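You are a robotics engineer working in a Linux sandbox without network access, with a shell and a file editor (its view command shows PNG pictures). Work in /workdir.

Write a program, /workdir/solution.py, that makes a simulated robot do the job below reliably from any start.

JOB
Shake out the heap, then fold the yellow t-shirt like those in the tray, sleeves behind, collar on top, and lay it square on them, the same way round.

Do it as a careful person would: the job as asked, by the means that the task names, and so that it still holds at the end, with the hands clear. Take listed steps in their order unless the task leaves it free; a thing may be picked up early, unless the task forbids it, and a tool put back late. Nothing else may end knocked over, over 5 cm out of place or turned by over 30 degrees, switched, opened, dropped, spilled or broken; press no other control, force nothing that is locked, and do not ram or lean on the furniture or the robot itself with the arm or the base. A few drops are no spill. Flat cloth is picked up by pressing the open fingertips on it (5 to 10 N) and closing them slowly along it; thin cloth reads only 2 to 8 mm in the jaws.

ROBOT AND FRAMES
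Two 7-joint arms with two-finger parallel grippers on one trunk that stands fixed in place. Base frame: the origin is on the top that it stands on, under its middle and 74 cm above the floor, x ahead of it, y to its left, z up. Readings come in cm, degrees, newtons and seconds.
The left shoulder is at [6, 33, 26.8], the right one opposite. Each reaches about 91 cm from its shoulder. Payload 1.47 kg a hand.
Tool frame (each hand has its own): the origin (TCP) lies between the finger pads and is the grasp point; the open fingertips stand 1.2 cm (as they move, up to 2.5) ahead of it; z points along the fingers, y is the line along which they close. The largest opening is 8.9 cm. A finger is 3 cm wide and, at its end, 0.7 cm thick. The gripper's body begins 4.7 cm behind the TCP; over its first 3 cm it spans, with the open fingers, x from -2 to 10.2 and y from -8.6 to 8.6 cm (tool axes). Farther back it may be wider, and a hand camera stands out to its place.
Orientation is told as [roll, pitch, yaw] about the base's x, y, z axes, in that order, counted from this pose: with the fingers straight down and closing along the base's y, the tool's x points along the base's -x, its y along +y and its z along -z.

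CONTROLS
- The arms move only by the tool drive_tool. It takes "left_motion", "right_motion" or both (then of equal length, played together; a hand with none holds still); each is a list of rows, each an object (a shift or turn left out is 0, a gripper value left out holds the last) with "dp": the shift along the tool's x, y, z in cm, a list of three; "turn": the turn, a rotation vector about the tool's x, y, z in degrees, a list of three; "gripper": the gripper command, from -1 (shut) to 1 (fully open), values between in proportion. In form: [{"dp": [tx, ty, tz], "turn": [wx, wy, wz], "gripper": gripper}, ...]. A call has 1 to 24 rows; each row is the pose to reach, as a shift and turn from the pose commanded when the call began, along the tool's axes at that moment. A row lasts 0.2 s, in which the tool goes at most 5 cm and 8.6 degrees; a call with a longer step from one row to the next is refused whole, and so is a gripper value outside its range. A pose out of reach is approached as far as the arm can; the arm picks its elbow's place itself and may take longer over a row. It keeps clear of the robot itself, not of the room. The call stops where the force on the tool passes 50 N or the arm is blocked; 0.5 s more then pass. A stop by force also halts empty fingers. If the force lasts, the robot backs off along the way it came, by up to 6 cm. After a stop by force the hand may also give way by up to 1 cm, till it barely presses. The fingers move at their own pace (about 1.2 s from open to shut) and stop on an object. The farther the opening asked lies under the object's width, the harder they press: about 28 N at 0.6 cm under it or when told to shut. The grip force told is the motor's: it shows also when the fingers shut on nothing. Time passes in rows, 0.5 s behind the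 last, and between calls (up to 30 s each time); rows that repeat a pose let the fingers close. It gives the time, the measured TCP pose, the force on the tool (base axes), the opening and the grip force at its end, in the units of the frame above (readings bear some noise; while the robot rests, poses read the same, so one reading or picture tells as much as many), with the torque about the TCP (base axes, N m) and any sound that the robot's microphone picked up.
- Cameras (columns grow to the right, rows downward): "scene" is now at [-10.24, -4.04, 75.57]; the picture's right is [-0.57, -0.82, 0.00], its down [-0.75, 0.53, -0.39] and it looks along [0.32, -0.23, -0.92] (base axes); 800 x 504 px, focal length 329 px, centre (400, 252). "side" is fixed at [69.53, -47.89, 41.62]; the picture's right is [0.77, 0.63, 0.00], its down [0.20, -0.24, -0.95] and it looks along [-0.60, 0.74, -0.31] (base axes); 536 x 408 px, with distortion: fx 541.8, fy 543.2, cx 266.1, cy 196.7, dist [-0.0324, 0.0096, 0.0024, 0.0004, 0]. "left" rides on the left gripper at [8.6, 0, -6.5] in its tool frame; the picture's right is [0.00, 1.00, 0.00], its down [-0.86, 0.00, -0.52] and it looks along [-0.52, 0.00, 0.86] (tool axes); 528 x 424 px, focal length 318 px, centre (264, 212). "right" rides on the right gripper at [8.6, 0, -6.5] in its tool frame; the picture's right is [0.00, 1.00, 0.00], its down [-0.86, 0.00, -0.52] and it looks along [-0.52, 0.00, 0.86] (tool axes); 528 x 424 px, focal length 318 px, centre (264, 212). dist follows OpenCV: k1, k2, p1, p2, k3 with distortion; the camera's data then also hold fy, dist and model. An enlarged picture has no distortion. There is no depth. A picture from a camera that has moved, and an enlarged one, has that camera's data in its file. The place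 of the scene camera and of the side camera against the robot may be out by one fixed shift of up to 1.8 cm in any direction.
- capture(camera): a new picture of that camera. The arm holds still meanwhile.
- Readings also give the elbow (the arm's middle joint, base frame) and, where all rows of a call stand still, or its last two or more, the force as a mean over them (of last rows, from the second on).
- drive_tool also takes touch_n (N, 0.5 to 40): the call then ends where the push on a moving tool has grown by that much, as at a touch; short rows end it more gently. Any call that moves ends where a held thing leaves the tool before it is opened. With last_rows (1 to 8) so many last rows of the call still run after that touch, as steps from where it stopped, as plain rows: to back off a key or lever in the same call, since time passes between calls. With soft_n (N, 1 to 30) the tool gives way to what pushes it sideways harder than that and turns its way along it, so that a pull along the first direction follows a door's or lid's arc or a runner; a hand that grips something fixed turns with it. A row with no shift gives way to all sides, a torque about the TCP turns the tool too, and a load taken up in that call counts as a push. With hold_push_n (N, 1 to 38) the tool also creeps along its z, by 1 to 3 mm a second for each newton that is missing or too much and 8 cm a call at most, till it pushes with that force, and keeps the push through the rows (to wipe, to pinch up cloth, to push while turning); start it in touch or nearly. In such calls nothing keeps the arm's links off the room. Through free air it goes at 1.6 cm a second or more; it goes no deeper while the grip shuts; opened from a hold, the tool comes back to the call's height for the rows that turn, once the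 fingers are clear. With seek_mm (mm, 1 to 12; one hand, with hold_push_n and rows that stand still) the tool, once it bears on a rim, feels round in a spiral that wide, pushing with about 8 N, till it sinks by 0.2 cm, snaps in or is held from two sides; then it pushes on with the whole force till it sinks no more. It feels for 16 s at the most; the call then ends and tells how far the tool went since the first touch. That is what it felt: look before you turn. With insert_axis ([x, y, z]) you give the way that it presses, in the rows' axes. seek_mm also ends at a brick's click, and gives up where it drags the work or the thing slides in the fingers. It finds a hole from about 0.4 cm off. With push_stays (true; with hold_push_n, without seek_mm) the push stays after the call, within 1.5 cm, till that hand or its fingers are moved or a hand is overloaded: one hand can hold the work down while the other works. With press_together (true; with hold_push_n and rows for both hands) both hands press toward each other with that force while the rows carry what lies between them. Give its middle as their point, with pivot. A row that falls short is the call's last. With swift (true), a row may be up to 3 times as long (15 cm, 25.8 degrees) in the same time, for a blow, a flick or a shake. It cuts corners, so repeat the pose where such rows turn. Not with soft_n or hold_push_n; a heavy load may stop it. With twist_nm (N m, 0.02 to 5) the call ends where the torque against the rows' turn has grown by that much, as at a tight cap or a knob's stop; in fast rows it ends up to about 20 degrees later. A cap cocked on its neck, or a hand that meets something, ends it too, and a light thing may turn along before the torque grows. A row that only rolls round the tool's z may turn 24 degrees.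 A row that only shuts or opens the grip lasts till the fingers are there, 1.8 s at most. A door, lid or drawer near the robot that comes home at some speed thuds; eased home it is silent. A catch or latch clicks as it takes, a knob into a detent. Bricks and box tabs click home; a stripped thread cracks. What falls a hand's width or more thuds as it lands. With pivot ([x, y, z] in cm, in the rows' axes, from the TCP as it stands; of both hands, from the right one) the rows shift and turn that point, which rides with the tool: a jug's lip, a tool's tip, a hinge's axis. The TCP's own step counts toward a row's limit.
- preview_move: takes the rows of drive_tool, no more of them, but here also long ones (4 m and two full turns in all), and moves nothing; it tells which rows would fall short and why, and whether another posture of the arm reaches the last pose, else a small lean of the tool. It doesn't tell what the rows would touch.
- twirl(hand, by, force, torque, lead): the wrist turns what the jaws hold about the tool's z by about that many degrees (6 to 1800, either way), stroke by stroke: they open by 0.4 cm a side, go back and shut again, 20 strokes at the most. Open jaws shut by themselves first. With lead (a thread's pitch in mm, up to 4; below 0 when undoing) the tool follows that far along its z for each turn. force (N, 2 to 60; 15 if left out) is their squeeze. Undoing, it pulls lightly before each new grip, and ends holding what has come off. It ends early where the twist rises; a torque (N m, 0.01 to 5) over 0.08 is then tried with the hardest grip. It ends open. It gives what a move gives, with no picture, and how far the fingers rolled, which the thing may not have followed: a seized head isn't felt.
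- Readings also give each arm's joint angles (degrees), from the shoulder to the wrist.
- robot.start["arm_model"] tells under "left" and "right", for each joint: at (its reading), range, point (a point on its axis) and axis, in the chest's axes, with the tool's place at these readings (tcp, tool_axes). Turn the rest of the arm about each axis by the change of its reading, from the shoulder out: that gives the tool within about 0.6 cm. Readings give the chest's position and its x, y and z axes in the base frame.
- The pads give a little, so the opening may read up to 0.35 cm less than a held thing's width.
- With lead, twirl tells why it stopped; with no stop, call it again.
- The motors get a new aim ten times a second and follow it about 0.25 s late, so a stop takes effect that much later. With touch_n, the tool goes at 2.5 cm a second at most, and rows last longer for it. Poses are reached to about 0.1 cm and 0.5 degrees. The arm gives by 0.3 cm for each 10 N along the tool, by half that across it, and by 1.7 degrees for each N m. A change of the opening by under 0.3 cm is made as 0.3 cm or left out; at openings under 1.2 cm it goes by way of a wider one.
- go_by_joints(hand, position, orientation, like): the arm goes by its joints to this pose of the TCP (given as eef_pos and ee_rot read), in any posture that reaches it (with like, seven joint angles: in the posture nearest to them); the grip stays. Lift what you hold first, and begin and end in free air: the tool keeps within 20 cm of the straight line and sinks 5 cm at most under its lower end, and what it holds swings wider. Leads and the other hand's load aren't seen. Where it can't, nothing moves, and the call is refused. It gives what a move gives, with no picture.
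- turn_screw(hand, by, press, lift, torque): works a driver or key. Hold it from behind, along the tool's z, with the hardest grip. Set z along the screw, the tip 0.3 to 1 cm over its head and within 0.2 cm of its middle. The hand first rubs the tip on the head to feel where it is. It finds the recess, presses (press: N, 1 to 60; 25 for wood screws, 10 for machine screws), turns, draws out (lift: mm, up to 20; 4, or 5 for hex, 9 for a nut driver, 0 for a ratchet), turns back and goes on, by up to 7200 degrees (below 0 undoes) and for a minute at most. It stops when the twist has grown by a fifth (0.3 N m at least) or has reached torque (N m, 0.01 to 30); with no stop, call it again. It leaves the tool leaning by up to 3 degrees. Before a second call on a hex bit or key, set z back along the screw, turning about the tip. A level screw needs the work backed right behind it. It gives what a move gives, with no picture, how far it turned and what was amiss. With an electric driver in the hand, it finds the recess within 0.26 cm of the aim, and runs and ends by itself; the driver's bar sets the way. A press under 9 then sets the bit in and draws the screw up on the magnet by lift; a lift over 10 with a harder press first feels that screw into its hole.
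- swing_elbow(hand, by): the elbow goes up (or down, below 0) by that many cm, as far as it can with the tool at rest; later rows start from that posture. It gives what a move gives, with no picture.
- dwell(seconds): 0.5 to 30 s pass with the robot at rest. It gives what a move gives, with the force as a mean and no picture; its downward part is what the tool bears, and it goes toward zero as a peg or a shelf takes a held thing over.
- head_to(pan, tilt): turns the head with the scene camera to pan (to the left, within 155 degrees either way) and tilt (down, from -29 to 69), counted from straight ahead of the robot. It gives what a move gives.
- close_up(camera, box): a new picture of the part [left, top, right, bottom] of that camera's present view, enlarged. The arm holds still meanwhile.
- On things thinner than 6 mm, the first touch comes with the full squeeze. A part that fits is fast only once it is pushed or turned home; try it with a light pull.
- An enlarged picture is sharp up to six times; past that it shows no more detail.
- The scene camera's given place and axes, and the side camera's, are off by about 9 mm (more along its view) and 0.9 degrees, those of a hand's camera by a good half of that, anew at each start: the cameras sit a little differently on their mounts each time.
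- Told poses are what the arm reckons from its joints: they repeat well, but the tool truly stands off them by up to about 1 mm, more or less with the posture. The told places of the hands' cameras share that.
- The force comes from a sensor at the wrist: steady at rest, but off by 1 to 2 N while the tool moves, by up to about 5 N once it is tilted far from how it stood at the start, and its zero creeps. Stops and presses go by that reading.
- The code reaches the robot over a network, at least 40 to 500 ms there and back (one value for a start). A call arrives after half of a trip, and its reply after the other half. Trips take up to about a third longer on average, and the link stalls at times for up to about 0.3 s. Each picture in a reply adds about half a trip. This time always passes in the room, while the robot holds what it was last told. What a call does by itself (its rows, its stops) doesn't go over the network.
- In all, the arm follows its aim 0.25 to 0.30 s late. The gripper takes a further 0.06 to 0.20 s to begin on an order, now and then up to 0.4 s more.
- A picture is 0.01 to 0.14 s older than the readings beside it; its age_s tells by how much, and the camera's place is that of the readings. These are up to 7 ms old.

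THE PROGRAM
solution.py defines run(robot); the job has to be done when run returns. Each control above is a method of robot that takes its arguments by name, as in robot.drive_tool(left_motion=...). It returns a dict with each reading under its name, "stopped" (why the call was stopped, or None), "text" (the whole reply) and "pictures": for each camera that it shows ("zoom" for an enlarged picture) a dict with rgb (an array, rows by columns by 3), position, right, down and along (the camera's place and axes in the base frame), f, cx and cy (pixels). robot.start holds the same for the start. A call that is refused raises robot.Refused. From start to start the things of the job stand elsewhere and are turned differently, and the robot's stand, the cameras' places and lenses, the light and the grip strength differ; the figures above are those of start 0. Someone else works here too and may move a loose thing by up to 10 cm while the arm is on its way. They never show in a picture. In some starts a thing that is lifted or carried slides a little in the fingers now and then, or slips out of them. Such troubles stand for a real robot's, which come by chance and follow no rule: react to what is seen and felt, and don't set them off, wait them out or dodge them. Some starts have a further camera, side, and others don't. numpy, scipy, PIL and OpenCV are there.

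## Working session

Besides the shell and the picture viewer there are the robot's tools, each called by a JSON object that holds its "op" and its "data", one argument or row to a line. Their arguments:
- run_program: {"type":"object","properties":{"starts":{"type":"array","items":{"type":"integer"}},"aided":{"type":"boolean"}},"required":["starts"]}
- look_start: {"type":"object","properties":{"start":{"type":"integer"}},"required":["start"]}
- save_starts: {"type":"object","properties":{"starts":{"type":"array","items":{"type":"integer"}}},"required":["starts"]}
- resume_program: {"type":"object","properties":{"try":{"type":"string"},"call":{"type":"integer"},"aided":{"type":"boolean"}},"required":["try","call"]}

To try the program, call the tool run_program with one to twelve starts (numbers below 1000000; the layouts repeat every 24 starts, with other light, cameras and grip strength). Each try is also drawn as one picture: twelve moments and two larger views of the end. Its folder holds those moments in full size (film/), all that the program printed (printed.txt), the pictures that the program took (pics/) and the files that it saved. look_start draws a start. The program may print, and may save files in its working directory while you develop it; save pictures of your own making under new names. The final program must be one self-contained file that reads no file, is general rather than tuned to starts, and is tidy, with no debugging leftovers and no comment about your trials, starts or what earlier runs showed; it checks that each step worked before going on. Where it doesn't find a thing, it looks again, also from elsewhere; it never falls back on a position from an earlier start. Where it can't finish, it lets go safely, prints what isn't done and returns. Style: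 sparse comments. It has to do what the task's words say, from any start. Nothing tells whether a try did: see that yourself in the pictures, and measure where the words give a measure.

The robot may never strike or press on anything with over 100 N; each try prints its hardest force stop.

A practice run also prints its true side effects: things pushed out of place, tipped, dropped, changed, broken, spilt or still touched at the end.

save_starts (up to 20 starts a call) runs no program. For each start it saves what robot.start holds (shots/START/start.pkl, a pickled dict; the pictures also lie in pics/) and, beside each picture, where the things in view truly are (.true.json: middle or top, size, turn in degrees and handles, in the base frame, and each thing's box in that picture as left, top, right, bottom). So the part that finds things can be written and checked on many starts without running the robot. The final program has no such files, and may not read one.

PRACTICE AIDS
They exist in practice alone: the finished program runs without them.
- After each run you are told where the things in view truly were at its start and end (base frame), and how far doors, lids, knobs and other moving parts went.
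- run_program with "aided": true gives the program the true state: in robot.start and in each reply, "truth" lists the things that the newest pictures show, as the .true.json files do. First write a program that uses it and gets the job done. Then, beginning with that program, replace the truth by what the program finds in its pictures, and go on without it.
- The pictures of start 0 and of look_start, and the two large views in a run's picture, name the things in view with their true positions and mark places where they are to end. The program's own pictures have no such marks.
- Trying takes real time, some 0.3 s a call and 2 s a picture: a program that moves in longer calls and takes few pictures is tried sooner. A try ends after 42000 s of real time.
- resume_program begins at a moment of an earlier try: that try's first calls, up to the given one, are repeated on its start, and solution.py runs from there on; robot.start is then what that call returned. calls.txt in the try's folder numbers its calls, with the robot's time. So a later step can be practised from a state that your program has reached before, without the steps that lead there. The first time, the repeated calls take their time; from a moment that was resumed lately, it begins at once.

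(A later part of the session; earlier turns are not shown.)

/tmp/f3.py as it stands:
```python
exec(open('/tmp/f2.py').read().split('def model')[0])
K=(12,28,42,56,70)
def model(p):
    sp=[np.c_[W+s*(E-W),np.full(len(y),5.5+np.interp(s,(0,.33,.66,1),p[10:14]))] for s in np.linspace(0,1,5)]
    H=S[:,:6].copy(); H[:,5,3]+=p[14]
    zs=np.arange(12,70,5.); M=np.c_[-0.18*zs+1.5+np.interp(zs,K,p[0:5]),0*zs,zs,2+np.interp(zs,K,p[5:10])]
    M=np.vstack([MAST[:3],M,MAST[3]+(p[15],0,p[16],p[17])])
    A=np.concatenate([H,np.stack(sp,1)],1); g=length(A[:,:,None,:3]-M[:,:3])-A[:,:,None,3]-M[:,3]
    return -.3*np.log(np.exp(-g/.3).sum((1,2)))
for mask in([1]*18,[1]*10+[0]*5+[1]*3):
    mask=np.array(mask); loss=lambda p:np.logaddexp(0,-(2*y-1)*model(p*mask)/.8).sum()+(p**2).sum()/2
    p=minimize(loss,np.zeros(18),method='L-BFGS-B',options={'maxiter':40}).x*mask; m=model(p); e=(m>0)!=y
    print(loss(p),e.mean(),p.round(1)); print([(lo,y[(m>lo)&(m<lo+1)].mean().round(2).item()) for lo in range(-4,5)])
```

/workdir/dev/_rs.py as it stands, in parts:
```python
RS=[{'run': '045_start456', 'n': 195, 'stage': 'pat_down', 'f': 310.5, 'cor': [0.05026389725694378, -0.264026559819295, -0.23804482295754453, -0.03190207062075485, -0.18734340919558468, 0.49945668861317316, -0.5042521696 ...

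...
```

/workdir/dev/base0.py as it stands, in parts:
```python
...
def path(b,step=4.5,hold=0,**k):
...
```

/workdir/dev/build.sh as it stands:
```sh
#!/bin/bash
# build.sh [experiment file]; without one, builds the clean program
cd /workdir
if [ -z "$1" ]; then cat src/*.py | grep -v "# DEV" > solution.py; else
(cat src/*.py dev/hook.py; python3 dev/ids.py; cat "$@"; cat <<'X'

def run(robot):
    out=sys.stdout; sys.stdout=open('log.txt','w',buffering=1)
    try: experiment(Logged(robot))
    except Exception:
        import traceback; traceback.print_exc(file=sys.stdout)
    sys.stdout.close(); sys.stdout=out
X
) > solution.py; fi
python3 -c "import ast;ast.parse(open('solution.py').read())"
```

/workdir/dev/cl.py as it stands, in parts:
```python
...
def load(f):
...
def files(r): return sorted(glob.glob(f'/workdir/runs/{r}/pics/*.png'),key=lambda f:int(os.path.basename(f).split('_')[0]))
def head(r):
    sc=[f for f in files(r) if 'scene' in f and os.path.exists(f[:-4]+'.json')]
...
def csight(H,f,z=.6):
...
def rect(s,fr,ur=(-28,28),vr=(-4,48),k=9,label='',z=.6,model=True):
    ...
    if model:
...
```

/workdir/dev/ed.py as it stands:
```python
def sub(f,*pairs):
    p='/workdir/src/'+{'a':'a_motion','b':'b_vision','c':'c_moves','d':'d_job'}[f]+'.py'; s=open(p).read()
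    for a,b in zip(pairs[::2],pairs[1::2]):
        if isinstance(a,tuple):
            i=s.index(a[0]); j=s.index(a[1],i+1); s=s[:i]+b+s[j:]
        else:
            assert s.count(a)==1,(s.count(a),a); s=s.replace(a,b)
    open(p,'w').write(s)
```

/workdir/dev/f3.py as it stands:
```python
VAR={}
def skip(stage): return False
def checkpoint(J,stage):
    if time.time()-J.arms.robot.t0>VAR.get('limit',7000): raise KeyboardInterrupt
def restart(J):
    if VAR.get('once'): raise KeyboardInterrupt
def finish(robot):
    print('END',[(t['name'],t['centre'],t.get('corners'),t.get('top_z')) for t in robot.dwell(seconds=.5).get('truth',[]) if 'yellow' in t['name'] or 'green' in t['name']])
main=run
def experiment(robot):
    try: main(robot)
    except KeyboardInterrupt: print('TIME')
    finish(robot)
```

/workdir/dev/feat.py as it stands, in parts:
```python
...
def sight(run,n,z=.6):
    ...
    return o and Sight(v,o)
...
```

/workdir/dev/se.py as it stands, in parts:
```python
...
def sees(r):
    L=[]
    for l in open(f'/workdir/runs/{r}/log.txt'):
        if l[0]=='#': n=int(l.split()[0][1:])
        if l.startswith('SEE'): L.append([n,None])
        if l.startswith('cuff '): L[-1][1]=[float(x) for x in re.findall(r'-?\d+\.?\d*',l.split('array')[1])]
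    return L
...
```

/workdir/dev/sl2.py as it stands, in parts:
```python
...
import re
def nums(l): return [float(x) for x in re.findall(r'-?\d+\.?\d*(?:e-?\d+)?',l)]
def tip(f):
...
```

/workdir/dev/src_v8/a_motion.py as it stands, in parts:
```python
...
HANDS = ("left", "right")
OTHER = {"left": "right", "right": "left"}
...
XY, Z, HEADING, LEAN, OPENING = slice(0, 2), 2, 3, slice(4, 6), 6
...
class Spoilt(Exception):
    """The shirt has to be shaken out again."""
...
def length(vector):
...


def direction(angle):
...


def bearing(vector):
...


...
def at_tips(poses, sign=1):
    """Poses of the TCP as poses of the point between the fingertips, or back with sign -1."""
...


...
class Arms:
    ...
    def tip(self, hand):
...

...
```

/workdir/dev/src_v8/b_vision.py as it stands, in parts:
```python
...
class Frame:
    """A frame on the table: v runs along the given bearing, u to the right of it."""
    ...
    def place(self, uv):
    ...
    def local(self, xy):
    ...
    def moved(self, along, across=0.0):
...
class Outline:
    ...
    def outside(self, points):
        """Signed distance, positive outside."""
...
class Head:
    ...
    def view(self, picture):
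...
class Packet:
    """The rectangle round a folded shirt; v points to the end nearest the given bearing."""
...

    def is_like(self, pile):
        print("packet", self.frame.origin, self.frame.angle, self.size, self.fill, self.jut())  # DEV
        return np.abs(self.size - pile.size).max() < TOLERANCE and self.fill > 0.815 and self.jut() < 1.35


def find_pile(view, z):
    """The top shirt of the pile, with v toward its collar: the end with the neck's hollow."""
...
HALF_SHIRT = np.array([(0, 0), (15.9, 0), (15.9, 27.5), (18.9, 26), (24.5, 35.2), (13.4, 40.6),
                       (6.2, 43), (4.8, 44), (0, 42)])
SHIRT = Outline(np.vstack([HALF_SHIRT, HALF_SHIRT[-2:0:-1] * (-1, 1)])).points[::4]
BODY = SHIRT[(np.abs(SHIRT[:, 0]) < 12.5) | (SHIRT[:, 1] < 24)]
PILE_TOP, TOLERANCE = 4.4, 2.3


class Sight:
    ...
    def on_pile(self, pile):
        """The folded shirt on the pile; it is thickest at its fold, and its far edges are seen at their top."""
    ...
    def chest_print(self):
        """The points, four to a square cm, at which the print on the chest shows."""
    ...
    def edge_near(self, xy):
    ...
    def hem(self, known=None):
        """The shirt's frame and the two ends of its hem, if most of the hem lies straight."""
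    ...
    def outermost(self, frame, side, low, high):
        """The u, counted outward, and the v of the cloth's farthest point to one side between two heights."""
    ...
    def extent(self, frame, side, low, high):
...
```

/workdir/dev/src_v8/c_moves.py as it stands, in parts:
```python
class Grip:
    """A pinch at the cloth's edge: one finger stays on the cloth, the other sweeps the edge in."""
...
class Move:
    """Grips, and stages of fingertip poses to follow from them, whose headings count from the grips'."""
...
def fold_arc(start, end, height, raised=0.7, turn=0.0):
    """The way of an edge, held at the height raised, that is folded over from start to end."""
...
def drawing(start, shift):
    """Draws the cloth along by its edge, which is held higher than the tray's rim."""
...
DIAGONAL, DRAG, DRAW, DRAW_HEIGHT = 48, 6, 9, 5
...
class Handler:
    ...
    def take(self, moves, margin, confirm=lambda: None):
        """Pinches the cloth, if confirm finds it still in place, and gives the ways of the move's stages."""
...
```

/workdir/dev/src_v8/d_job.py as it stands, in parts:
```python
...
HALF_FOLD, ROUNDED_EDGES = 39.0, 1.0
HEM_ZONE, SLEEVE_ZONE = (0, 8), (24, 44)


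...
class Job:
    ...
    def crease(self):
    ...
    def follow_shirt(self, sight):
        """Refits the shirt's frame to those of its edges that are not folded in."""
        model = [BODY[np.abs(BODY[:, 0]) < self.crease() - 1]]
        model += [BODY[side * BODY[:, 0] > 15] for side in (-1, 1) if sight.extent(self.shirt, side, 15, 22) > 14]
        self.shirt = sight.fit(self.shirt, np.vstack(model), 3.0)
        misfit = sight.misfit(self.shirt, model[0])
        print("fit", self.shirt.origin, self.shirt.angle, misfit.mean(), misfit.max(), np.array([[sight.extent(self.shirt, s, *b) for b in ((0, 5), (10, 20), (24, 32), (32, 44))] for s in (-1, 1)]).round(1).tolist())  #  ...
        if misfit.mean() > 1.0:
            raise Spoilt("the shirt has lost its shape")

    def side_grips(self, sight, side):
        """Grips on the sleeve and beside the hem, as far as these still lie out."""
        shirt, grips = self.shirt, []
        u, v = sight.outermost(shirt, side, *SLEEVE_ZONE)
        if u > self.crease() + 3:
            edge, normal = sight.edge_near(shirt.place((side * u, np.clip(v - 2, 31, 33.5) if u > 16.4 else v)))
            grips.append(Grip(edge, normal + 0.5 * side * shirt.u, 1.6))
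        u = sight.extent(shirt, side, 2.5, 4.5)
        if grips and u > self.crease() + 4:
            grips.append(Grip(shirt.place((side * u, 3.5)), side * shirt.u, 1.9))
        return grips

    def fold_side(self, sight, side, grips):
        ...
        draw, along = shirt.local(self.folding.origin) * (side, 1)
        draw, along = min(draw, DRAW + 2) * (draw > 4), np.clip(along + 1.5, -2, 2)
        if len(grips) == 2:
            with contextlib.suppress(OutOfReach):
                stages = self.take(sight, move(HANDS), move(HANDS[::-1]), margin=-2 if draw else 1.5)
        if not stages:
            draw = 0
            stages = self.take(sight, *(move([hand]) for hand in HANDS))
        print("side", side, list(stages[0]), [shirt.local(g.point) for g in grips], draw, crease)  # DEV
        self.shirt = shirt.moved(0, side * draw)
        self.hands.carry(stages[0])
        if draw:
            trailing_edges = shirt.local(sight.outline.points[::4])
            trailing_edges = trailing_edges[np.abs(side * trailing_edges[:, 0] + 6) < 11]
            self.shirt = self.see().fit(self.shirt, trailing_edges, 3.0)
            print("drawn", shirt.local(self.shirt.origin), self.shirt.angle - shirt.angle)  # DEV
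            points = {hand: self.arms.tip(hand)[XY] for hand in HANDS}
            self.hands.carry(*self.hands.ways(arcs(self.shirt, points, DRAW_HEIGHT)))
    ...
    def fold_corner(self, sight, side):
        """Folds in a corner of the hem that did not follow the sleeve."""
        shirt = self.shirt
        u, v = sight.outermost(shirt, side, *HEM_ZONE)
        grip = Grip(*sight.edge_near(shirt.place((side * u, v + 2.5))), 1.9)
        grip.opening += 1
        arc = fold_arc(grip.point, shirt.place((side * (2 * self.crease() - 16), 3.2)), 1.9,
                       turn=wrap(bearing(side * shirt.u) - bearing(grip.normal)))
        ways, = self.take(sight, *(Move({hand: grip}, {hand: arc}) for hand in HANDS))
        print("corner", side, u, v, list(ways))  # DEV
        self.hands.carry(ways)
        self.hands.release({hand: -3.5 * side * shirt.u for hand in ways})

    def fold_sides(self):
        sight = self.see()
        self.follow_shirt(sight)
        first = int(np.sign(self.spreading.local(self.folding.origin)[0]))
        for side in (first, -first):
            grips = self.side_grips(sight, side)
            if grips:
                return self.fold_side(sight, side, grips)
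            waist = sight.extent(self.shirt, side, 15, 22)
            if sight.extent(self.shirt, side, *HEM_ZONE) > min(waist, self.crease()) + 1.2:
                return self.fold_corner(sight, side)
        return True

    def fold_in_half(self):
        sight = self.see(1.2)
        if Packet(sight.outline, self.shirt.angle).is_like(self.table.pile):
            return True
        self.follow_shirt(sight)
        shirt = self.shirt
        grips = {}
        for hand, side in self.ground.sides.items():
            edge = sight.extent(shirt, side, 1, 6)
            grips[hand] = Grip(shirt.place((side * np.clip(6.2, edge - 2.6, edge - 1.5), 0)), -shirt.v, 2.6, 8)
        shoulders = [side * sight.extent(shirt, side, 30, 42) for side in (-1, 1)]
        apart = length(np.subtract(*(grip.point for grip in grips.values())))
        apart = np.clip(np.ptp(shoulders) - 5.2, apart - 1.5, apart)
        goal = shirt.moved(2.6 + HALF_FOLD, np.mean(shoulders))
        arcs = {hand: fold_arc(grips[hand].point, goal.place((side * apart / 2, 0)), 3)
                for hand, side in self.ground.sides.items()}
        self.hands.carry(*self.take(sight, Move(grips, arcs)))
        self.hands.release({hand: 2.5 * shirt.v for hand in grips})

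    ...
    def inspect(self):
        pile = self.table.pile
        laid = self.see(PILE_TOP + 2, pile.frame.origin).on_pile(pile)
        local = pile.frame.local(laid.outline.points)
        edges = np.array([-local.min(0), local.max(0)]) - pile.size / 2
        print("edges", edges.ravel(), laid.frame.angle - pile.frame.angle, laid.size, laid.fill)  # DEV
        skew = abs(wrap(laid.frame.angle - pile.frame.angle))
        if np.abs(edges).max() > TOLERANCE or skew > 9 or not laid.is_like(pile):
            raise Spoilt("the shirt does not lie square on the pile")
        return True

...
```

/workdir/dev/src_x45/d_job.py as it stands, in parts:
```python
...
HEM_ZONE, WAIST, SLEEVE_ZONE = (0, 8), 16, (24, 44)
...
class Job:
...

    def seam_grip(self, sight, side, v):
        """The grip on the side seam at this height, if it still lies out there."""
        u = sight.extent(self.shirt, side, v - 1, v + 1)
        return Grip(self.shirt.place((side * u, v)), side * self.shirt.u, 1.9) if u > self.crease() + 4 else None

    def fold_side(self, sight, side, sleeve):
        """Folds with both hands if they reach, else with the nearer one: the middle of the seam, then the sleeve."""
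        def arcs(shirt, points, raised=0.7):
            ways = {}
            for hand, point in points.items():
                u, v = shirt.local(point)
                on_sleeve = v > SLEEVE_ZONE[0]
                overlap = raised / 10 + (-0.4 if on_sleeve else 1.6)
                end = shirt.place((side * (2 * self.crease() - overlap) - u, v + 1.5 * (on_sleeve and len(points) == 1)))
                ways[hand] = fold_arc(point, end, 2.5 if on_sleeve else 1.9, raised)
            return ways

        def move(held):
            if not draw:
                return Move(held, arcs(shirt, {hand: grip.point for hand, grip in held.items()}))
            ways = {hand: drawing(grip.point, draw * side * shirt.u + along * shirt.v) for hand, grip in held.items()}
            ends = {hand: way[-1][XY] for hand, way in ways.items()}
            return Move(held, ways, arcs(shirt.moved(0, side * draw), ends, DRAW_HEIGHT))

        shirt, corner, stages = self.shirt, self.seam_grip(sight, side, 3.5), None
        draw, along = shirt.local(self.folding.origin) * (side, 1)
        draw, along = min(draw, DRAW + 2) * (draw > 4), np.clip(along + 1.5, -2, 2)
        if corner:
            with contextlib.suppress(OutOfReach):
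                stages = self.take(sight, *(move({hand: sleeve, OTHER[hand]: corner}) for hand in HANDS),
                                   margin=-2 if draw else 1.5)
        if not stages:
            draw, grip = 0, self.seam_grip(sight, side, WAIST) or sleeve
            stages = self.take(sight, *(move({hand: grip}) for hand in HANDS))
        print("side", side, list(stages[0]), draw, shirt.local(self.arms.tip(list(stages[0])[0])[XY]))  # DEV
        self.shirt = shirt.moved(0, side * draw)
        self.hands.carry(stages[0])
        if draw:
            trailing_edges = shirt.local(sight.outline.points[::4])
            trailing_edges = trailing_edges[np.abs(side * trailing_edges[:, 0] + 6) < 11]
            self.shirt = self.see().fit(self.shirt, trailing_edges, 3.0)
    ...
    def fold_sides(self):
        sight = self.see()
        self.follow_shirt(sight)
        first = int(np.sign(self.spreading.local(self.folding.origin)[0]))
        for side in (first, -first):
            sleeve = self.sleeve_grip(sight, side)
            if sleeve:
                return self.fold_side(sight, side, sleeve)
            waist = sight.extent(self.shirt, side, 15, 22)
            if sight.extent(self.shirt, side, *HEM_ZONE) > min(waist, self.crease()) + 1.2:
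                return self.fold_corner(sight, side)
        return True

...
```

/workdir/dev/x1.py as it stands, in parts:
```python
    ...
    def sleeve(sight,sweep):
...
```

View /workdir/view/a.jpg

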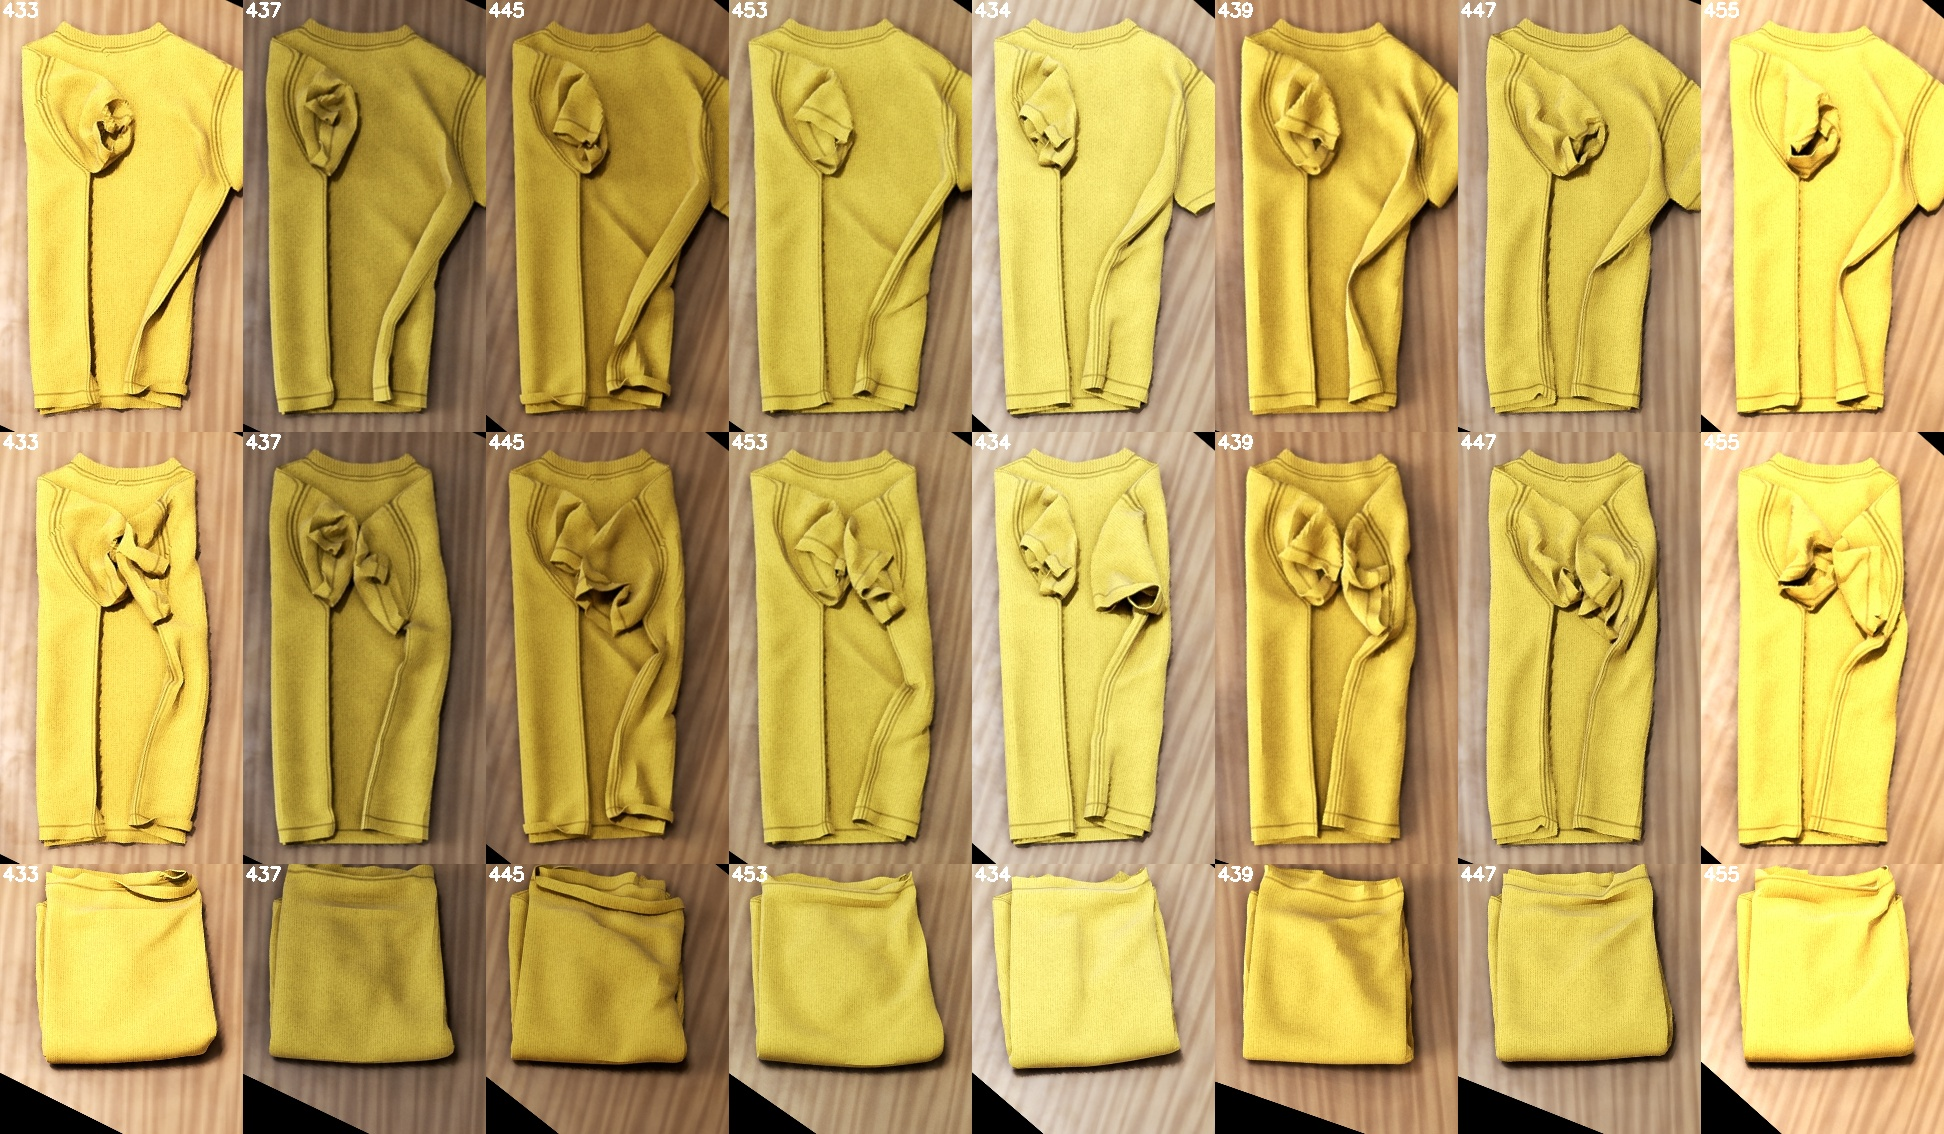

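```bash
cd /workdir && cat > /tmp/t.py <<'X'
exec(open('/workdir/dev/cl.py').read())
def nums(l): return [float(x) for x in re.findall(r'-?\d+\.?\d*(?:e-?\d+)?',l)]
rows=[[],[]]
for r in [f'043_start{k}' for k in (433,437,445,453,434,439,447,455)]+['045_start456','045_start460','045_start464','045_start475']:
    L=[];K=None
    for l in open(f'/workdir/runs/{r}/log.txt'):
        if l[0]=='#': n=int(l.split()[0][1:])
        if l.startswith('fit '): x=nums(l); L.append((n,Frame(x[:2],x[2])))
    for i,(n,F) in enumerate(L[1:3]):
        s=sight(r,n); im=rect(s,F,(6,26),(18,46),8,r[9:],model=True)
        u,v=s.outermost(F,1,24,44); e,nn=s.edge_near(F.place((u,np.clip(v-2,31,33.5) if u>16.4 else v))); g=Grip(e,nn+.5*F.u,1.6); q=lambda p:(int((F.local(p)[0]-6)*8),int((46-F.local(p)[1])*8))
        cv2.circle(im,q(g.point),3,(0,0,255),-1); cv2.line(im,q(g.point),q(g.point+g.normal*g.opening),(0,0,255),1); print(r,i,F.local(g.point),(round(u,1),round(v,1)))
        rows[i].append(im)
cv2.imwrite('/workdir/view/a.jpg',np.vstack([np.hstack(x) for x in rows]))
X
python3 /tmp/t.py
```

```text
043_start433 0 [18.2 33.4] (20.1, 34.6)
043_start433 1 [17.1 32.5] (19.1, 33.7)
043_start437 0 [19.1 32.4] (21.0, 33.9)
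043_start437 1 [18.6 31.2] (20.2, 32.0)
043_start445 0 [22.  31.2] (23.5, 30.9)
043_start445 1 [19.9 29.3] (22.7, 27.6)
043_start453 0 [20.5 30.9] (22.2, 30.5)
043_start453 1 [17.7 31. ] (19.4, 28.9)
043_start434 0 [21.4 30.4] (23.2, 30.1)
043_start434 1 [17.3 30.2] (20.1, 26.9)
043_start439 0 [18.2 31.7] (20.4, 33.3)
043_start439 1 [16.3 30.9] (17.9, 30.8)
043_start447 0 [20.6 31.6] (22.6, 32.3)
043_start447 1 [17.7 30.5] (19.5, 29.2)
043_start455 0 [18.6 33.7] (20.3, 35.8)
043_start455 1 [17.4 31.3] (19.1, 31.8)
045_start456 0 [21.7 30.8] (23.3, 30.8)
045_start456 1 [16.1 30.1] (18.3, 27.9)
045_start460 0 [19.5 33.9] (21.3, 35.8)
045_start460 1 [16.9 30.7] (18.5, 30.7)
045_start464 0 [20.5 32. ] (22.5, 32.5)
045_start464 1 [16.9 30. ] (18.9, 28.8)
045_start475 0 [19.8 31.8] (21.6, 33.5)
045_start475 1 [16.5 30.4] (18.5, 28.4)
```

View /workdir/view/a.jpg

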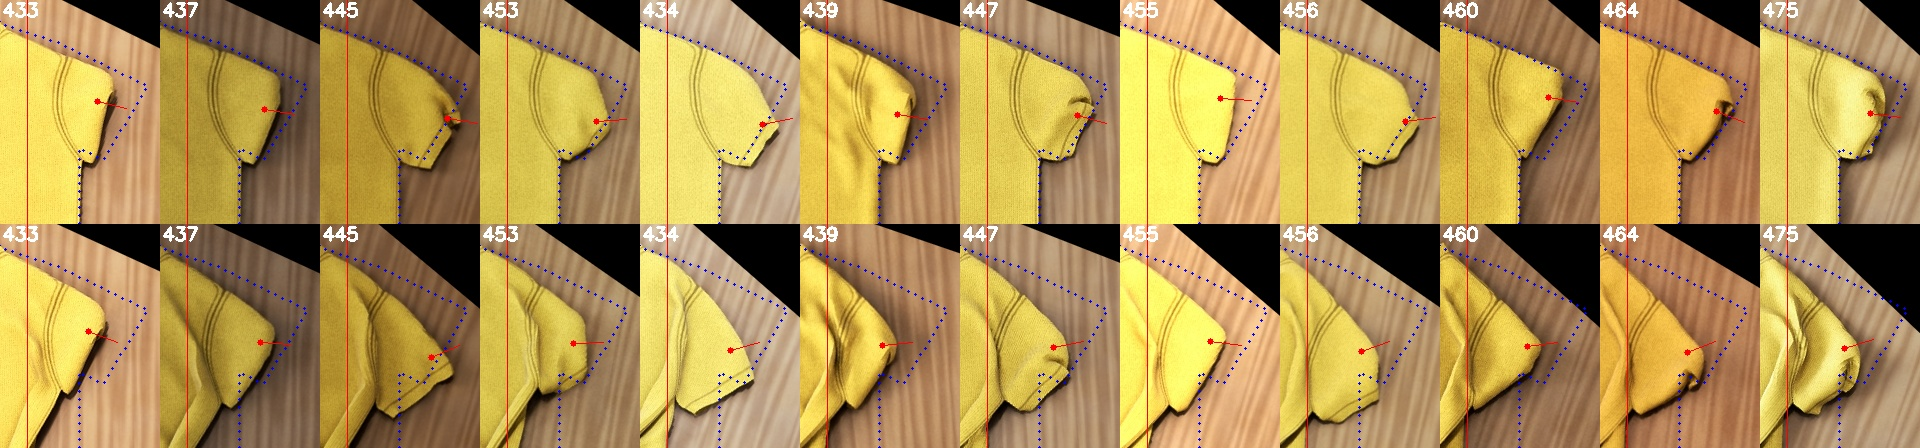

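```bash
cd /workdir && cat > /tmp/t.py <<'X'
exec(open('/workdir/dev/cl.py').read())
def nums(l): return [float(x) for x in re.findall(r'-?\d+\.?\d*(?:e-?\d+)?',l)]
COLLAR=SHIRT[(np.abs(SHIRT[:,0])<7.5)&(SHIRT[:,1]>40)]-(0,44)
def collar(q):
    fr=[Frame(q.frame.place((u,q.size[1]/2-v)),q.frame.angle+t) for u in np.arange(-4,4.1,.25) for v in np.arange(0,2,.25) for t in range(-12,13,3)]
    c=[np.abs(q.outline.outside(f.place(COLLAR))).mean() for f in fr]; f=fr[int(np.argmin(c))]
    return q.frame.local(f.place((0,-2)))[0],min(c)
import time
for pre in('040','043','045'):
  for d in sorted(glob.glob('/workdir/runs/'+pre+'*')):
    if not os.path.exists(d+'/log.txt'): continue
    r=os.path.basename(d)
    for l in open(d+'/log.txt'):
        if l[0]=='#': n=int(l.split()[0][1:])
        if l.startswith('pile '): x=nums(l); pile=Packet.__new__(Packet); pile.frame=Frame(x[:2],x[2]); pile.size=np.array(x[3:5])
        if l.startswith('edges'):
            s=sight(r,n,6.4); q=s.on_pile(pile); t=[t for t in P(r,n)['truth'] if 'yellow' in t['name']][0]; t0=time.time()
            print(r,'est %.2f cost %.2f'%collar(q),'true %.2f'%q.frame.local(t['neck'][:2])[0],'print %.2f'%q.frame.local(s.chest_print().mean(0))[0],len(s.chest_print()),'%.2f'%(time.time()-t0))
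for pre in('041','048'):
  for d in sorted(glob.glob('/workdir/runs/'+pre+'*')):
    r=os.path.basename(d); H=head(r); zs=[f for f in files(r) if 'zoom' in f]
    for f in zs[::-1]:
        pile=find_pile(H.view(load(f)),PILE_TOP)
        if pile: break
    s=csight(H,zs[-1],6.4)
    if s: q=s.on_pile(pile); print(r,'est %.2f cost %.2f'%collar(q),'print %.2f'%q.frame.local(s.chest_print().mean(0))[0])
X
python3 /tmp/t.py 2>&1 | head -70
```

```text
/tmp/t.py:26: RuntimeWarning: Mean of empty slice.
  if s: q=s.on_pile(pile); print(r,'est %.2f cost %.2f'%collar(q),'print %.2f'%q.frame.local(s.chest_print().mean(0))[0])
numpy/_core/_methods.py:136: RuntimeWarning: invalid value encountered in divide
  ret = um.true_divide(
040_start360 est -0.00 cost 0.33 true -0.11 print 0.51 100 0.14
040_start363 est 0.69 cost 0.43 true -0.58 print -0.23 34 0.14
040_start366 est 0.50 cost 0.29 true 0.55 print -0.30 89 0.14
040_start367 est -1.04 cost 0.29 true -1.09 print -1.29 66 0.13
040_start371 est 0.25 cost 0.29 true 0.10 print 0.68 94 0.13
040_start375 est 0.25 cost 0.29 true 0.34 print -0.18 103 0.14
040_start376 est 0.00 cost 0.29 true 0.12 print 0.87 94 0.14
040_start378 est 0.00 cost 0.24 true -0.37 print -1.54 31 0.14
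040_start379 est 0.21 cost 0.25 true 0.26 print 1.18 96 0.14
040_start380 est 0.10 cost 0.33 true -0.66 print -5.27 79 0.14
040_start381 est 0.60 cost 0.18 true 0.63 print 0.76 98 0.14
040_start387 est -0.40 cost 0.24 true -0.48 print 1.30 49 0.13
043_start432 est -0.15 cost 0.25 true -0.17 print 0.86 92 0.14
043_start433 est -1.69 cost 0.32 true -1.44 print 0.12 101 0.14
043_start434 est -1.54 cost 0.19 true -1.63 print -1.19 103 0.14
043_start436 est 0.60 cost 0.29 true 0.45 print -0.60 69 0.14
043_start437 est -1.19 cost 0.29 true -1.01 print -0.47 87 0.14
043_start439 est -0.40 cost 0.25 true -0.71 print 0.72 101 0.13
043_start440 est -0.15 cost 0.27 true -0.25 print -0.18 93 0.14
043_start445 est -0.40 cost 0.29 true -0.34 print 0.40 92 0.14
043_start447 est -0.40 cost 0.25 true -0.28 print -0.26 105 0.14
043_start451 est 1.75 cost 0.26 true 1.42 print 0.55 103 0.14
043_start453 est 0.75 cost 0.29 true 1.03 print 1.66 110 0.14
043_start455 est -0.29 cost 0.29 true -0.45 print -0.41 84 0.14
045_start456 est 2.94 cost 0.38 true -2.70 print 11.67 3 0.14
045_start457 est 1.00 cost 0.41 true 1.09 print 0.45 81 0.13
045_start458 est -0.58 cost 0.44 true -0.21 print 1.55 95 0.14
045_start464 est 0.46 cost 0.27 true 0.03 print 0.28 81 0.14
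045_start469 est 1.21 cost 0.58 true 1.99 print 0.18 111 0.14
045_start471 est 0.46 cost 0.28 true 0.47 print -0.85 101 0.13
045_start475 est 0.21 cost 0.19 true 0.36 print 0.11 101 0.14
045_start477 est 1.40 cost 0.37 true 1.03 print 1.03 99 0.14
045_start479 est 0.60 cost 0.27 true 0.54 print 0.13 97 0.14
041_start408 est -0.65 cost 0.25 print -0.27
041_start409 est -0.94 cost 0.36 print -0.37
041_start410 est 1.35 cost 0.31 print 0.66
041_start411 est -0.15 cost 0.21 print -0.62
041_start412 est 2.50 cost 0.37 print 0.52
041_start413 est 0.00 cost 0.26 print -0.13
041_start414 est 0.35 cost 0.26 print 0.45
041_start415 est -3.25 cost 0.59 print nan
041_start416 est 0.21 cost 0.27 print 1.25
041_start417 est -0.65 cost 0.23 print 0.07
041_start418 est -0.29 cost 0.27 print -0.07
041_start419 est 0.35 cost 0.23 print 0.27
048_start420 est 0.50 cost 0.35 print 1.67
048_start421 est 0.75 cost 0.30 print 1.32
048_start422 est 0.10 cost 0.29 print 1.83
048_start423 est -0.15 cost 0.24 print 0.17
048_start424 est -0.15 cost 0.31 print 1.68
048_start425 est 0.25 cost 0.30 print -0.65
048_start426 est -0.54 cost 0.32 print -3.19
048_start427 est 0.10 cost 0.25 print 0.19
048_start428 est 0.90 cost 0.34 print -4.15
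048_start429 est -0.15 cost 0.26 print 0.21
048_start430 est -2.04 cost 0.41 print 0.68
048_start431 est 0.85 cost 0.25 print -0.07
```

```bash
cd /workdir && python3 - <<'X'
exec(open('dev/ed.py').read())
sub('d','HEM_ZONE, SLEEVE_ZONE = (0, 8), (24, 44)','HEM_ZONE, SLEEVE_ZONE = (0, 8), (24, 44)\nHEM_CORNER, WAIST, DROOP = 3.5, 12, 35',
'''        model += [BODY[side * BODY[:, 0] > 15] for side in (-1, 1) if sight.extent(self.shirt, side, 15, 22) > 14]
''','''        model += [BODY[side * BODY[:, 0] > 15] for side in (-1, 1)
                  if min(sight.extent(self.shirt, side, low, low + 7) for low in (0, 15)) > 14]
''',
('    def side_grips(self, sight, side):','        print("side"'),
'''    def seam_grip(self, sight, side, v):
        """The grip on the side seam at this height, if it still lies out there."""
        u = sight.extent(self.shirt, side, v - 1, v + 1)
        return Grip(self.shirt.place((side * u, v)), side * self.shirt.u, 1.9) if u > self.crease() + 4 else None

    def sleeve_grip(self, sight, side):
        """The grip on the sleeve, if it still lies out; a seam that is folded in has drawn it toward the hem."""
        u, v = sight.outermost(self.shirt, side, *SLEEVE_ZONE)
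        if u < self.crease() + 3:
            return None
        if u > 16.4:
            v = np.clip(v - 2, 31 if self.seam_grip(sight, side, WAIST) else 27.5, 33.5)
        edge, normal = sight.edge_near(self.shirt.place((side * u, v)))
        return Grip(edge, normal + 0.5 * side * self.shirt.u, 1.6)

    def fold_side(self, sight, side, sleeve):
        """Folds with both hands if they reach, else with the nearer one: first the seam, next time the sleeve."""
        def arcs(shirt, points, raised=0.7):
            ways = {}
            for hand, point in points.items():
                u, v = shirt.local(point) * (side, 1)
                overlap, height = 1.6, 1.9
                if v > SLEEVE_ZONE[0]:
                    (u, v), overlap, height = sleeve_laid_out((u, v), DROOP if len(points) == 1 else 46), -0.4, 2.5
                end = shirt.place((side * (2 * self.crease() - overlap - raised / 10 - u), v))
                ways[hand] = fold_arc(point, end, height, raised)
            return ways

        def move(held):
            if not draw:
                return Move(held, arcs(shirt, {hand: grip.point for hand, grip in held.items()}))
            ways = {hand: drawing(grip.point, draw * side * shirt.u + along * shirt.v) for hand, grip in held.items()}
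            ends = {hand: way[-1][XY] for hand, way in ways.items()}
            return Move(held, ways, arcs(shirt.moved(0, side * draw), ends, DRAW_HEIGHT))

        shirt, corner, stages = self.shirt, self.seam_grip(sight, side, HEM_CORNER), None
        draw, along = shirt.local(self.folding.origin) * (side, 1)
        draw, along = min(draw, DRAW + 2) * (draw > 4), np.clip(along + 1.5, -2, 2)
        if corner:
            with contextlib.suppress(OutOfReach):
                stages = self.take(sight, *(move({hand: sleeve, OTHER[hand]: corner}) for hand in HANDS),
                                   margin=-2 if draw else 1.5)
        if not stages:
            draw, grip = 0, self.seam_grip(sight, side, WAIST) or sleeve
            stages = self.take(sight, *(move({hand: grip}) for hand in HANDS))
''',
('        print("side"','        self.shirt = shirt.moved(0, side * draw)'),
'''        print("side", side, list(stages[0]), draw, shirt.local(self.arms.tip(list(stages[0])[0])[XY]), shirt.local(at_tips(list(stages[-1].values())[0][-1])[XY]))  # DEV
''',
'''            grips = self.side_grips(sight, side)
            if grips:
                return self.fold_side(sight, side, grips)
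''','''            sleeve = self.sleeve_grip(sight, side)
            if sleeve:
                return self.fold_side(sight, side, sleeve)
''',
'''        shirt = self.shirt
        grips = {}
''','''        shirt, grips = self.shirt, {}
        print("shoulders", sight.extent(shirt, -1, 37, 44), sight.extent(shirt, 1, 37, 44))  # DEV
        if abs(sight.extent(shirt, 1, 37, 44) - sight.extent(shirt, -1, 37, 44)) > 3:
            raise Spoilt("the collar is not in the middle")
''',
'''        if np.abs(edges).max() > TOLERANCE or skew > 9 or not laid.is_like(pile):
''','''        print("collar", laid.collar_offset())  # DEV
        if max(np.abs(edges).max(), laid.collar_offset()) > TOLERANCE or skew > 9 or not laid.is_like(pile):
''')
sub('b','''    def is_like(self, pile):''','''    def collar_offset(self):
        """How far the collar lies beside the middle."""
        def misfit(place):
            u, v, turn = place
            collar = Frame(self.frame.place((u, self.size[1] / 2 - v)), self.frame.angle + turn).place(COLLAR)
            return np.abs(self.outline.outside(collar)).mean()

        return abs(min(itertools.product(np.arange(-4, 4.1, 0.25), np.arange(1.5, 4, 0.25), range(-12, 13, 3)),
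                       key=misfit)[0])

    def is_like(self, pile):''',
'''PILE_TOP, TOLERANCE = 4.4, 2.3
''','''COLLAR = SHIRT[(np.abs(SHIRT[:, 0]) < 7.5) & (SHIRT[:, 1] > 40)] - HALF_SHIRT[-1]
PILE_TOP, TOLERANCE = 4.4, 2.3


def sleeve_laid_out(uv, droop):
    """Where a point of the sleeve belongs if that hangs from the collar's side by this angle at the most."""
    root = HALF_SHIRT[6]
    return root + min(length(uv - root), 19.3) * direction(max(bearing(uv - root), -droop))
''')
X
cat > /tmp/t.py <<'X'
exec(open('/workdir/dev/cl.py').read())
def nums(l): return [float(x) for x in re.findall(r'-?\d+\.?\d*(?:e-?\d+)?',l)]
out=[]
for pre in('039','040','043','045'):
  for d in sorted(glob.glob('/workdir/runs/'+pre+'*')):
    if not os.path.exists(d+'/log.txt'): continue
    r=os.path.basename(d); st=''
    for l in open(d+'/log.txt'):
        if l[0]=='#': n=int(l.split()[0][1:])
        if l.startswith('STAGE'): st=l
        if l.startswith('fit ') and 'half' in st:
            x=nums(l); F=Frame(x[:2],x[2]); s=sight(r,n,1.2); t=[t for t in P(r,n)['truth'] if 'yellow' in t['name']][0]
            a,b=s.extent(F,-1,37,44),s.extent(F,1,37,44); out.append('%s %.1f %.1f d %.1f true %.1f'%(r,a,b,b-a,b-a-2*F.local(t['neck'][:2])[0]))
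print('\n'.join(sorted(out,key=lambda s:-abs(float(s.split()[4])))[:14]))
X
python3 /tmp/t.py; cat dev/ids.py; cat dev/mock.py | head -30
```

```text
045_start460 8.5 11.4 d 2.9 true 1.6
040_start381 8.1 10.5 d 2.4 true 0.6
045_start479 8.4 10.8 d 2.4 true -0.2
045_start457 7.8 10.1 d 2.3 true 0.6
039_start352 9.7 11.7 d 2.0 true 2.3
043_start455 8.0 10.0 d 2.0 true -1.4
045_start475 8.1 10.1 d 2.0 true -1.0
039_start345 10.5 8.5 d -1.9 true -1.8
039_start344 8.5 10.3 d 1.8 true 0.7
039_start358 9.9 8.1 d -1.8 true -3.1
040_start380 9.9 8.2 d -1.7 true -3.2
045_start458 8.3 10.0 d 1.7 true -1.2
043_start433 8.0 9.6 d 1.6 true -2.2
045_start461 7.7 9.3 d 1.6 true -1.2
import pickle,glob,os
ids={}
for f in glob.glob('/workdir/shots/*/start.pkl'):
    d=pickle.load(open(f,'rb')); c=d['pictures']['scene']
    ids[(float(c['f']),d['left_eef_pos'][0])]=int(f.split('/')[-2])
print('IDS=',ids)
print("def start_id(robot): return min(IDS.items(),key=lambda kv:abs(kv[0][0]-robot.start['pictures']['scene']['f'])+abs(kv[0][1]-robot.start['left_eef_pos'][0]))[1]")
# smoke test: kinematic robot, synthetic outlines for the folding stages
exec(open('/workdir/dev/feat.py').read()); exec(open('/workdir/dev/f3.py').read())
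import time
def checkpoint(J,s): pass
class Mock:
    class Refused(Exception): pass
    def __init__(s):
        s.st=pickle.load(open('/workdir/shots/7/start.pkl','rb')); s.start=dict(s.st); s.pan=0; s.n=0; s.h={h:180*-SIDE[h] for h in HANDS}
    def r(s): return dict(s.st,text='',stopped=None)
    def set(s,h,p,A):
        s.st[h+'_eef_pos']=p; s.st[h+'_ee_rot']=Rotation.from_matrix(A@TOOL_DOWN).as_euler('xyz',degrees=True); s.h[h]+=wrap(bearing(A[:,0])-s.h[h])
        s.st[h+'_joint angles']=[0]*6+[SIDE[h]*(s.h[h]-azimuth(h,p))]
    def drive_tool(s,**k):
        s.n+=1
        for h in HANDS:
            if h+'_motion' in k:
                A=Rotation.from_euler('xyz',s.st[h+'_ee_rot'],degrees=True).as_matrix()@TOOL_DOWN; p=np.array(s.st[h+'_eef_pos']); m=k[h+'_motion']; assert len(m)<=24
                d=np.diff([[0,0,0]]+[r['dp'] for r in m],axis=0); R=Rotation.from_rotvec([[0,0,0]]+[r['turn'] for r in m],degrees=True); f=3 if k.get('swift') else 1
                assert length(d).max()<5*f and np.degrees((R[:-1].inv()*R[1:]).magnitude()).max()<8.6*f
                for r in m[:1] if k.get('touch_n',9)<5 else m: s.set(h,p+A@r['dp'],A@Rotation.from_rotvec(r['turn'],degrees=True).as_matrix()); s.st[h+'_width']=max((r['gripper']+1)*4.45,.7)
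        return dict(s.r(),stopped='slip' if s.n in FAIL or k.get('touch_n',9)<5 else None)
    def head_to(s,pan,tilt): s.pan=pan; return s.r()
    def capture(s,camera): return {'pictures':{'scene':P('024_start7',{0:26,155:74,-155:21}[s.pan])}}
    def close_up(s,camera,box): return {'pictures':{'zoom':P('024_start7',{0:27,155:75,-155:22}[s.pan])}}
    def __getattr__(s,n): return lambda **k:s.r()
FAIL=[int(x) for x in sys.argv[1:]]
seq=[27,38,48,62,62]
def see(J,z=.6,near=None):
    if seq: return sight('024_start7',seq.pop(0))
    v=sight('024_start7',75).view; see.n+=1; M=SHIRT.copy()
```

```bash
cd /workdir && python3 - <<'X'
exec(open('dev/ed.py').read())
sub('d',('        shirt, grips = self.shirt, {}','        for hand, side in self.ground.sides.items():\n            edge'),'        shirt, grips = self.shirt, {}\n')
X
(timeout 500 python3 dev/mock.py | tail -22 | cut -c1-200); ls shots | sort -n | tr '\n' ' '
```

```text
STAGE fold_sides
fit [-18.01   7.5 ] 174.01876106576117 0.03805401116911705 0.12415869489606171 [[9.6, 9.6, 9.6, 9.6], [9.6, 9.6, 9.6, 9.6]]
STAGE fold_in_half
packet [-39.79   9.78] 174.01876106576117 [19.2 43.8] 0.9788233290188583 5.329070518200751e-15
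fit [-18.01   7.5 ] 174.01866182450925 0.03805401116912027 0.12415869489611964 [[9.6, 9.6, 9.6, 9.6], [9.6, 9.6, 9.6, 9.6]]
take margin 1.4164233207702637 {'r': array([-18.96,   0.14,   2.95, 264.02,  -0.67, -10.56,   4.8 ]), 'l': array([ -17.24,   14.42,    2.98, -275.98,    5.92,   -1.56,    4.8 ])}
widths [0.7, 0.7]
STAGE fold_in_half
packet [-50.23  10.88] 174.01866182450925 [19.2 22.8] 0.9593220612298654 7.105427357601002e-15
STAGE stack
pile [-28.13 -20.11] 85.78573378708958 [18.82 22.59]
packet [-50.23  10.88] 174.01866182450925 [19.2 22.8] 0.9593220612298654 7.105427357601002e-15
take margin 2.0574655532836914 {'r': array([-40.25,   2.59,   2.92, 264.02,   7.96,  -0.83,   6.2 ]), 'l': array([ -38.75,   16.91,    2.92, -275.98,    7.96,   -0.83,    6.2 ])}
widths [0.7, 0.7]
stack end [array([-21.5 , -28.92,   8.81, 355.79,  -0.  , -18.  ,   0.  ]), array([ -36.37,  -25.3 ,    8.64, -184.21,  -14.  ,   24.25,    0.  ])]
STAGE pat_down
STAGE inspect
edges [ 0.33 -0.24  0.26 -0.29] 0.10854588728686565 [19.41 22.07] 0.9445926225064397
collar 0.0
packet [-28.15 -20.14] 85.89427967437645 [19.41 22.07] 0.9445926225064397 0.23982380139335469
The shirt is folded and lies on the pile.
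3.299288034439087
0 1 2 3 4 5 6 7 8 9 10 11 12 13 14 15 16 17 18 19 20 21 22 23 25 33 49 57 73 81 97 121 145 169 193 217 241 265 432 433 434 436 437 439 440 445 447 451 453 455 456 457 458 460 461 463 464 469 471 475 477 479 
```

{"op": "save_starts", "data": {
  "starts": [480,481,482,484,485,487,488,493,497,499,502,503]
}}

```text
shots/480: start.pkl, pics/000_scene.true.json, pics/000_right.true.json, pics/000_left.true.json, pics/000_side.true.json
shots/481: start.pkl, pics/000_scene.true.json, pics/000_right.true.json, pics/000_left.true.json, pics/000_side.true.json
shots/482: start.pkl, pics/000_scene.true.json, pics/000_right.true.json, pics/000_left.true.json, pics/000_side.true.json
shots/484: start.pkl, pics/000_scene.true.json, pics/000_right.true.json, pics/000_left.true.json, pics/000_side.true.json
shots/485: start.pkl, pics/000_scene.true.json, pics/000_right.true.json, pics/000_left.true.json, pics/000_side.true.json
shots/487: start.pkl, pics/000_scene.true.json, pics/000_right.true.json, pics/000_left.true.json, pics/000_side.true.json
shots/488: start.pkl, pics/000_scene.true.json, pics/000_right.true.json, pics/000_left.true.json, pics/000_side.true.json
shots/493: start.pkl, pics/000_scene.true.json, pics/000_right.true.json, pics/000_left.true.json, pics/000_side.true.json
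shots/497: start.pkl, pics/000_scene.true.json, pics/000_right.true.json, pics/000_left.true.json, pics/000_side.true.json
shots/499: start.pkl, pics/000_scene.true.json, pics/000_right.true.json, pics/000_left.true.json, pics/000_side.true.json
shots/502: start.pkl, pics/000_scene.true.json, pics/000_right.true.json, pics/000_left.true.json, pics/000_side.true.json
shots/503: start.pkl, pics/000_scene.true.json, pics/000_right.true.json, pics/000_left.true.json, pics/000_side.true.json
```

```bash
cd /workdir && cat > dev/_v.py <<'X'
VAR.update(limit=6500,once=1)
_ex=experiment
def experiment(robot):
    global WAIST,DROOP
    i=[480,481,482,484,485,487,488,493,497,499,503,502].index(start_id(robot)); WAIST=(10,13)[i%2]; DROOP=(35,30)[i//2%2]; print(VAR,WAIST,DROOP); _ex(robot)
X
dev/build.sh dev/f3.py dev/_v.py
```

```text
(no output)
```

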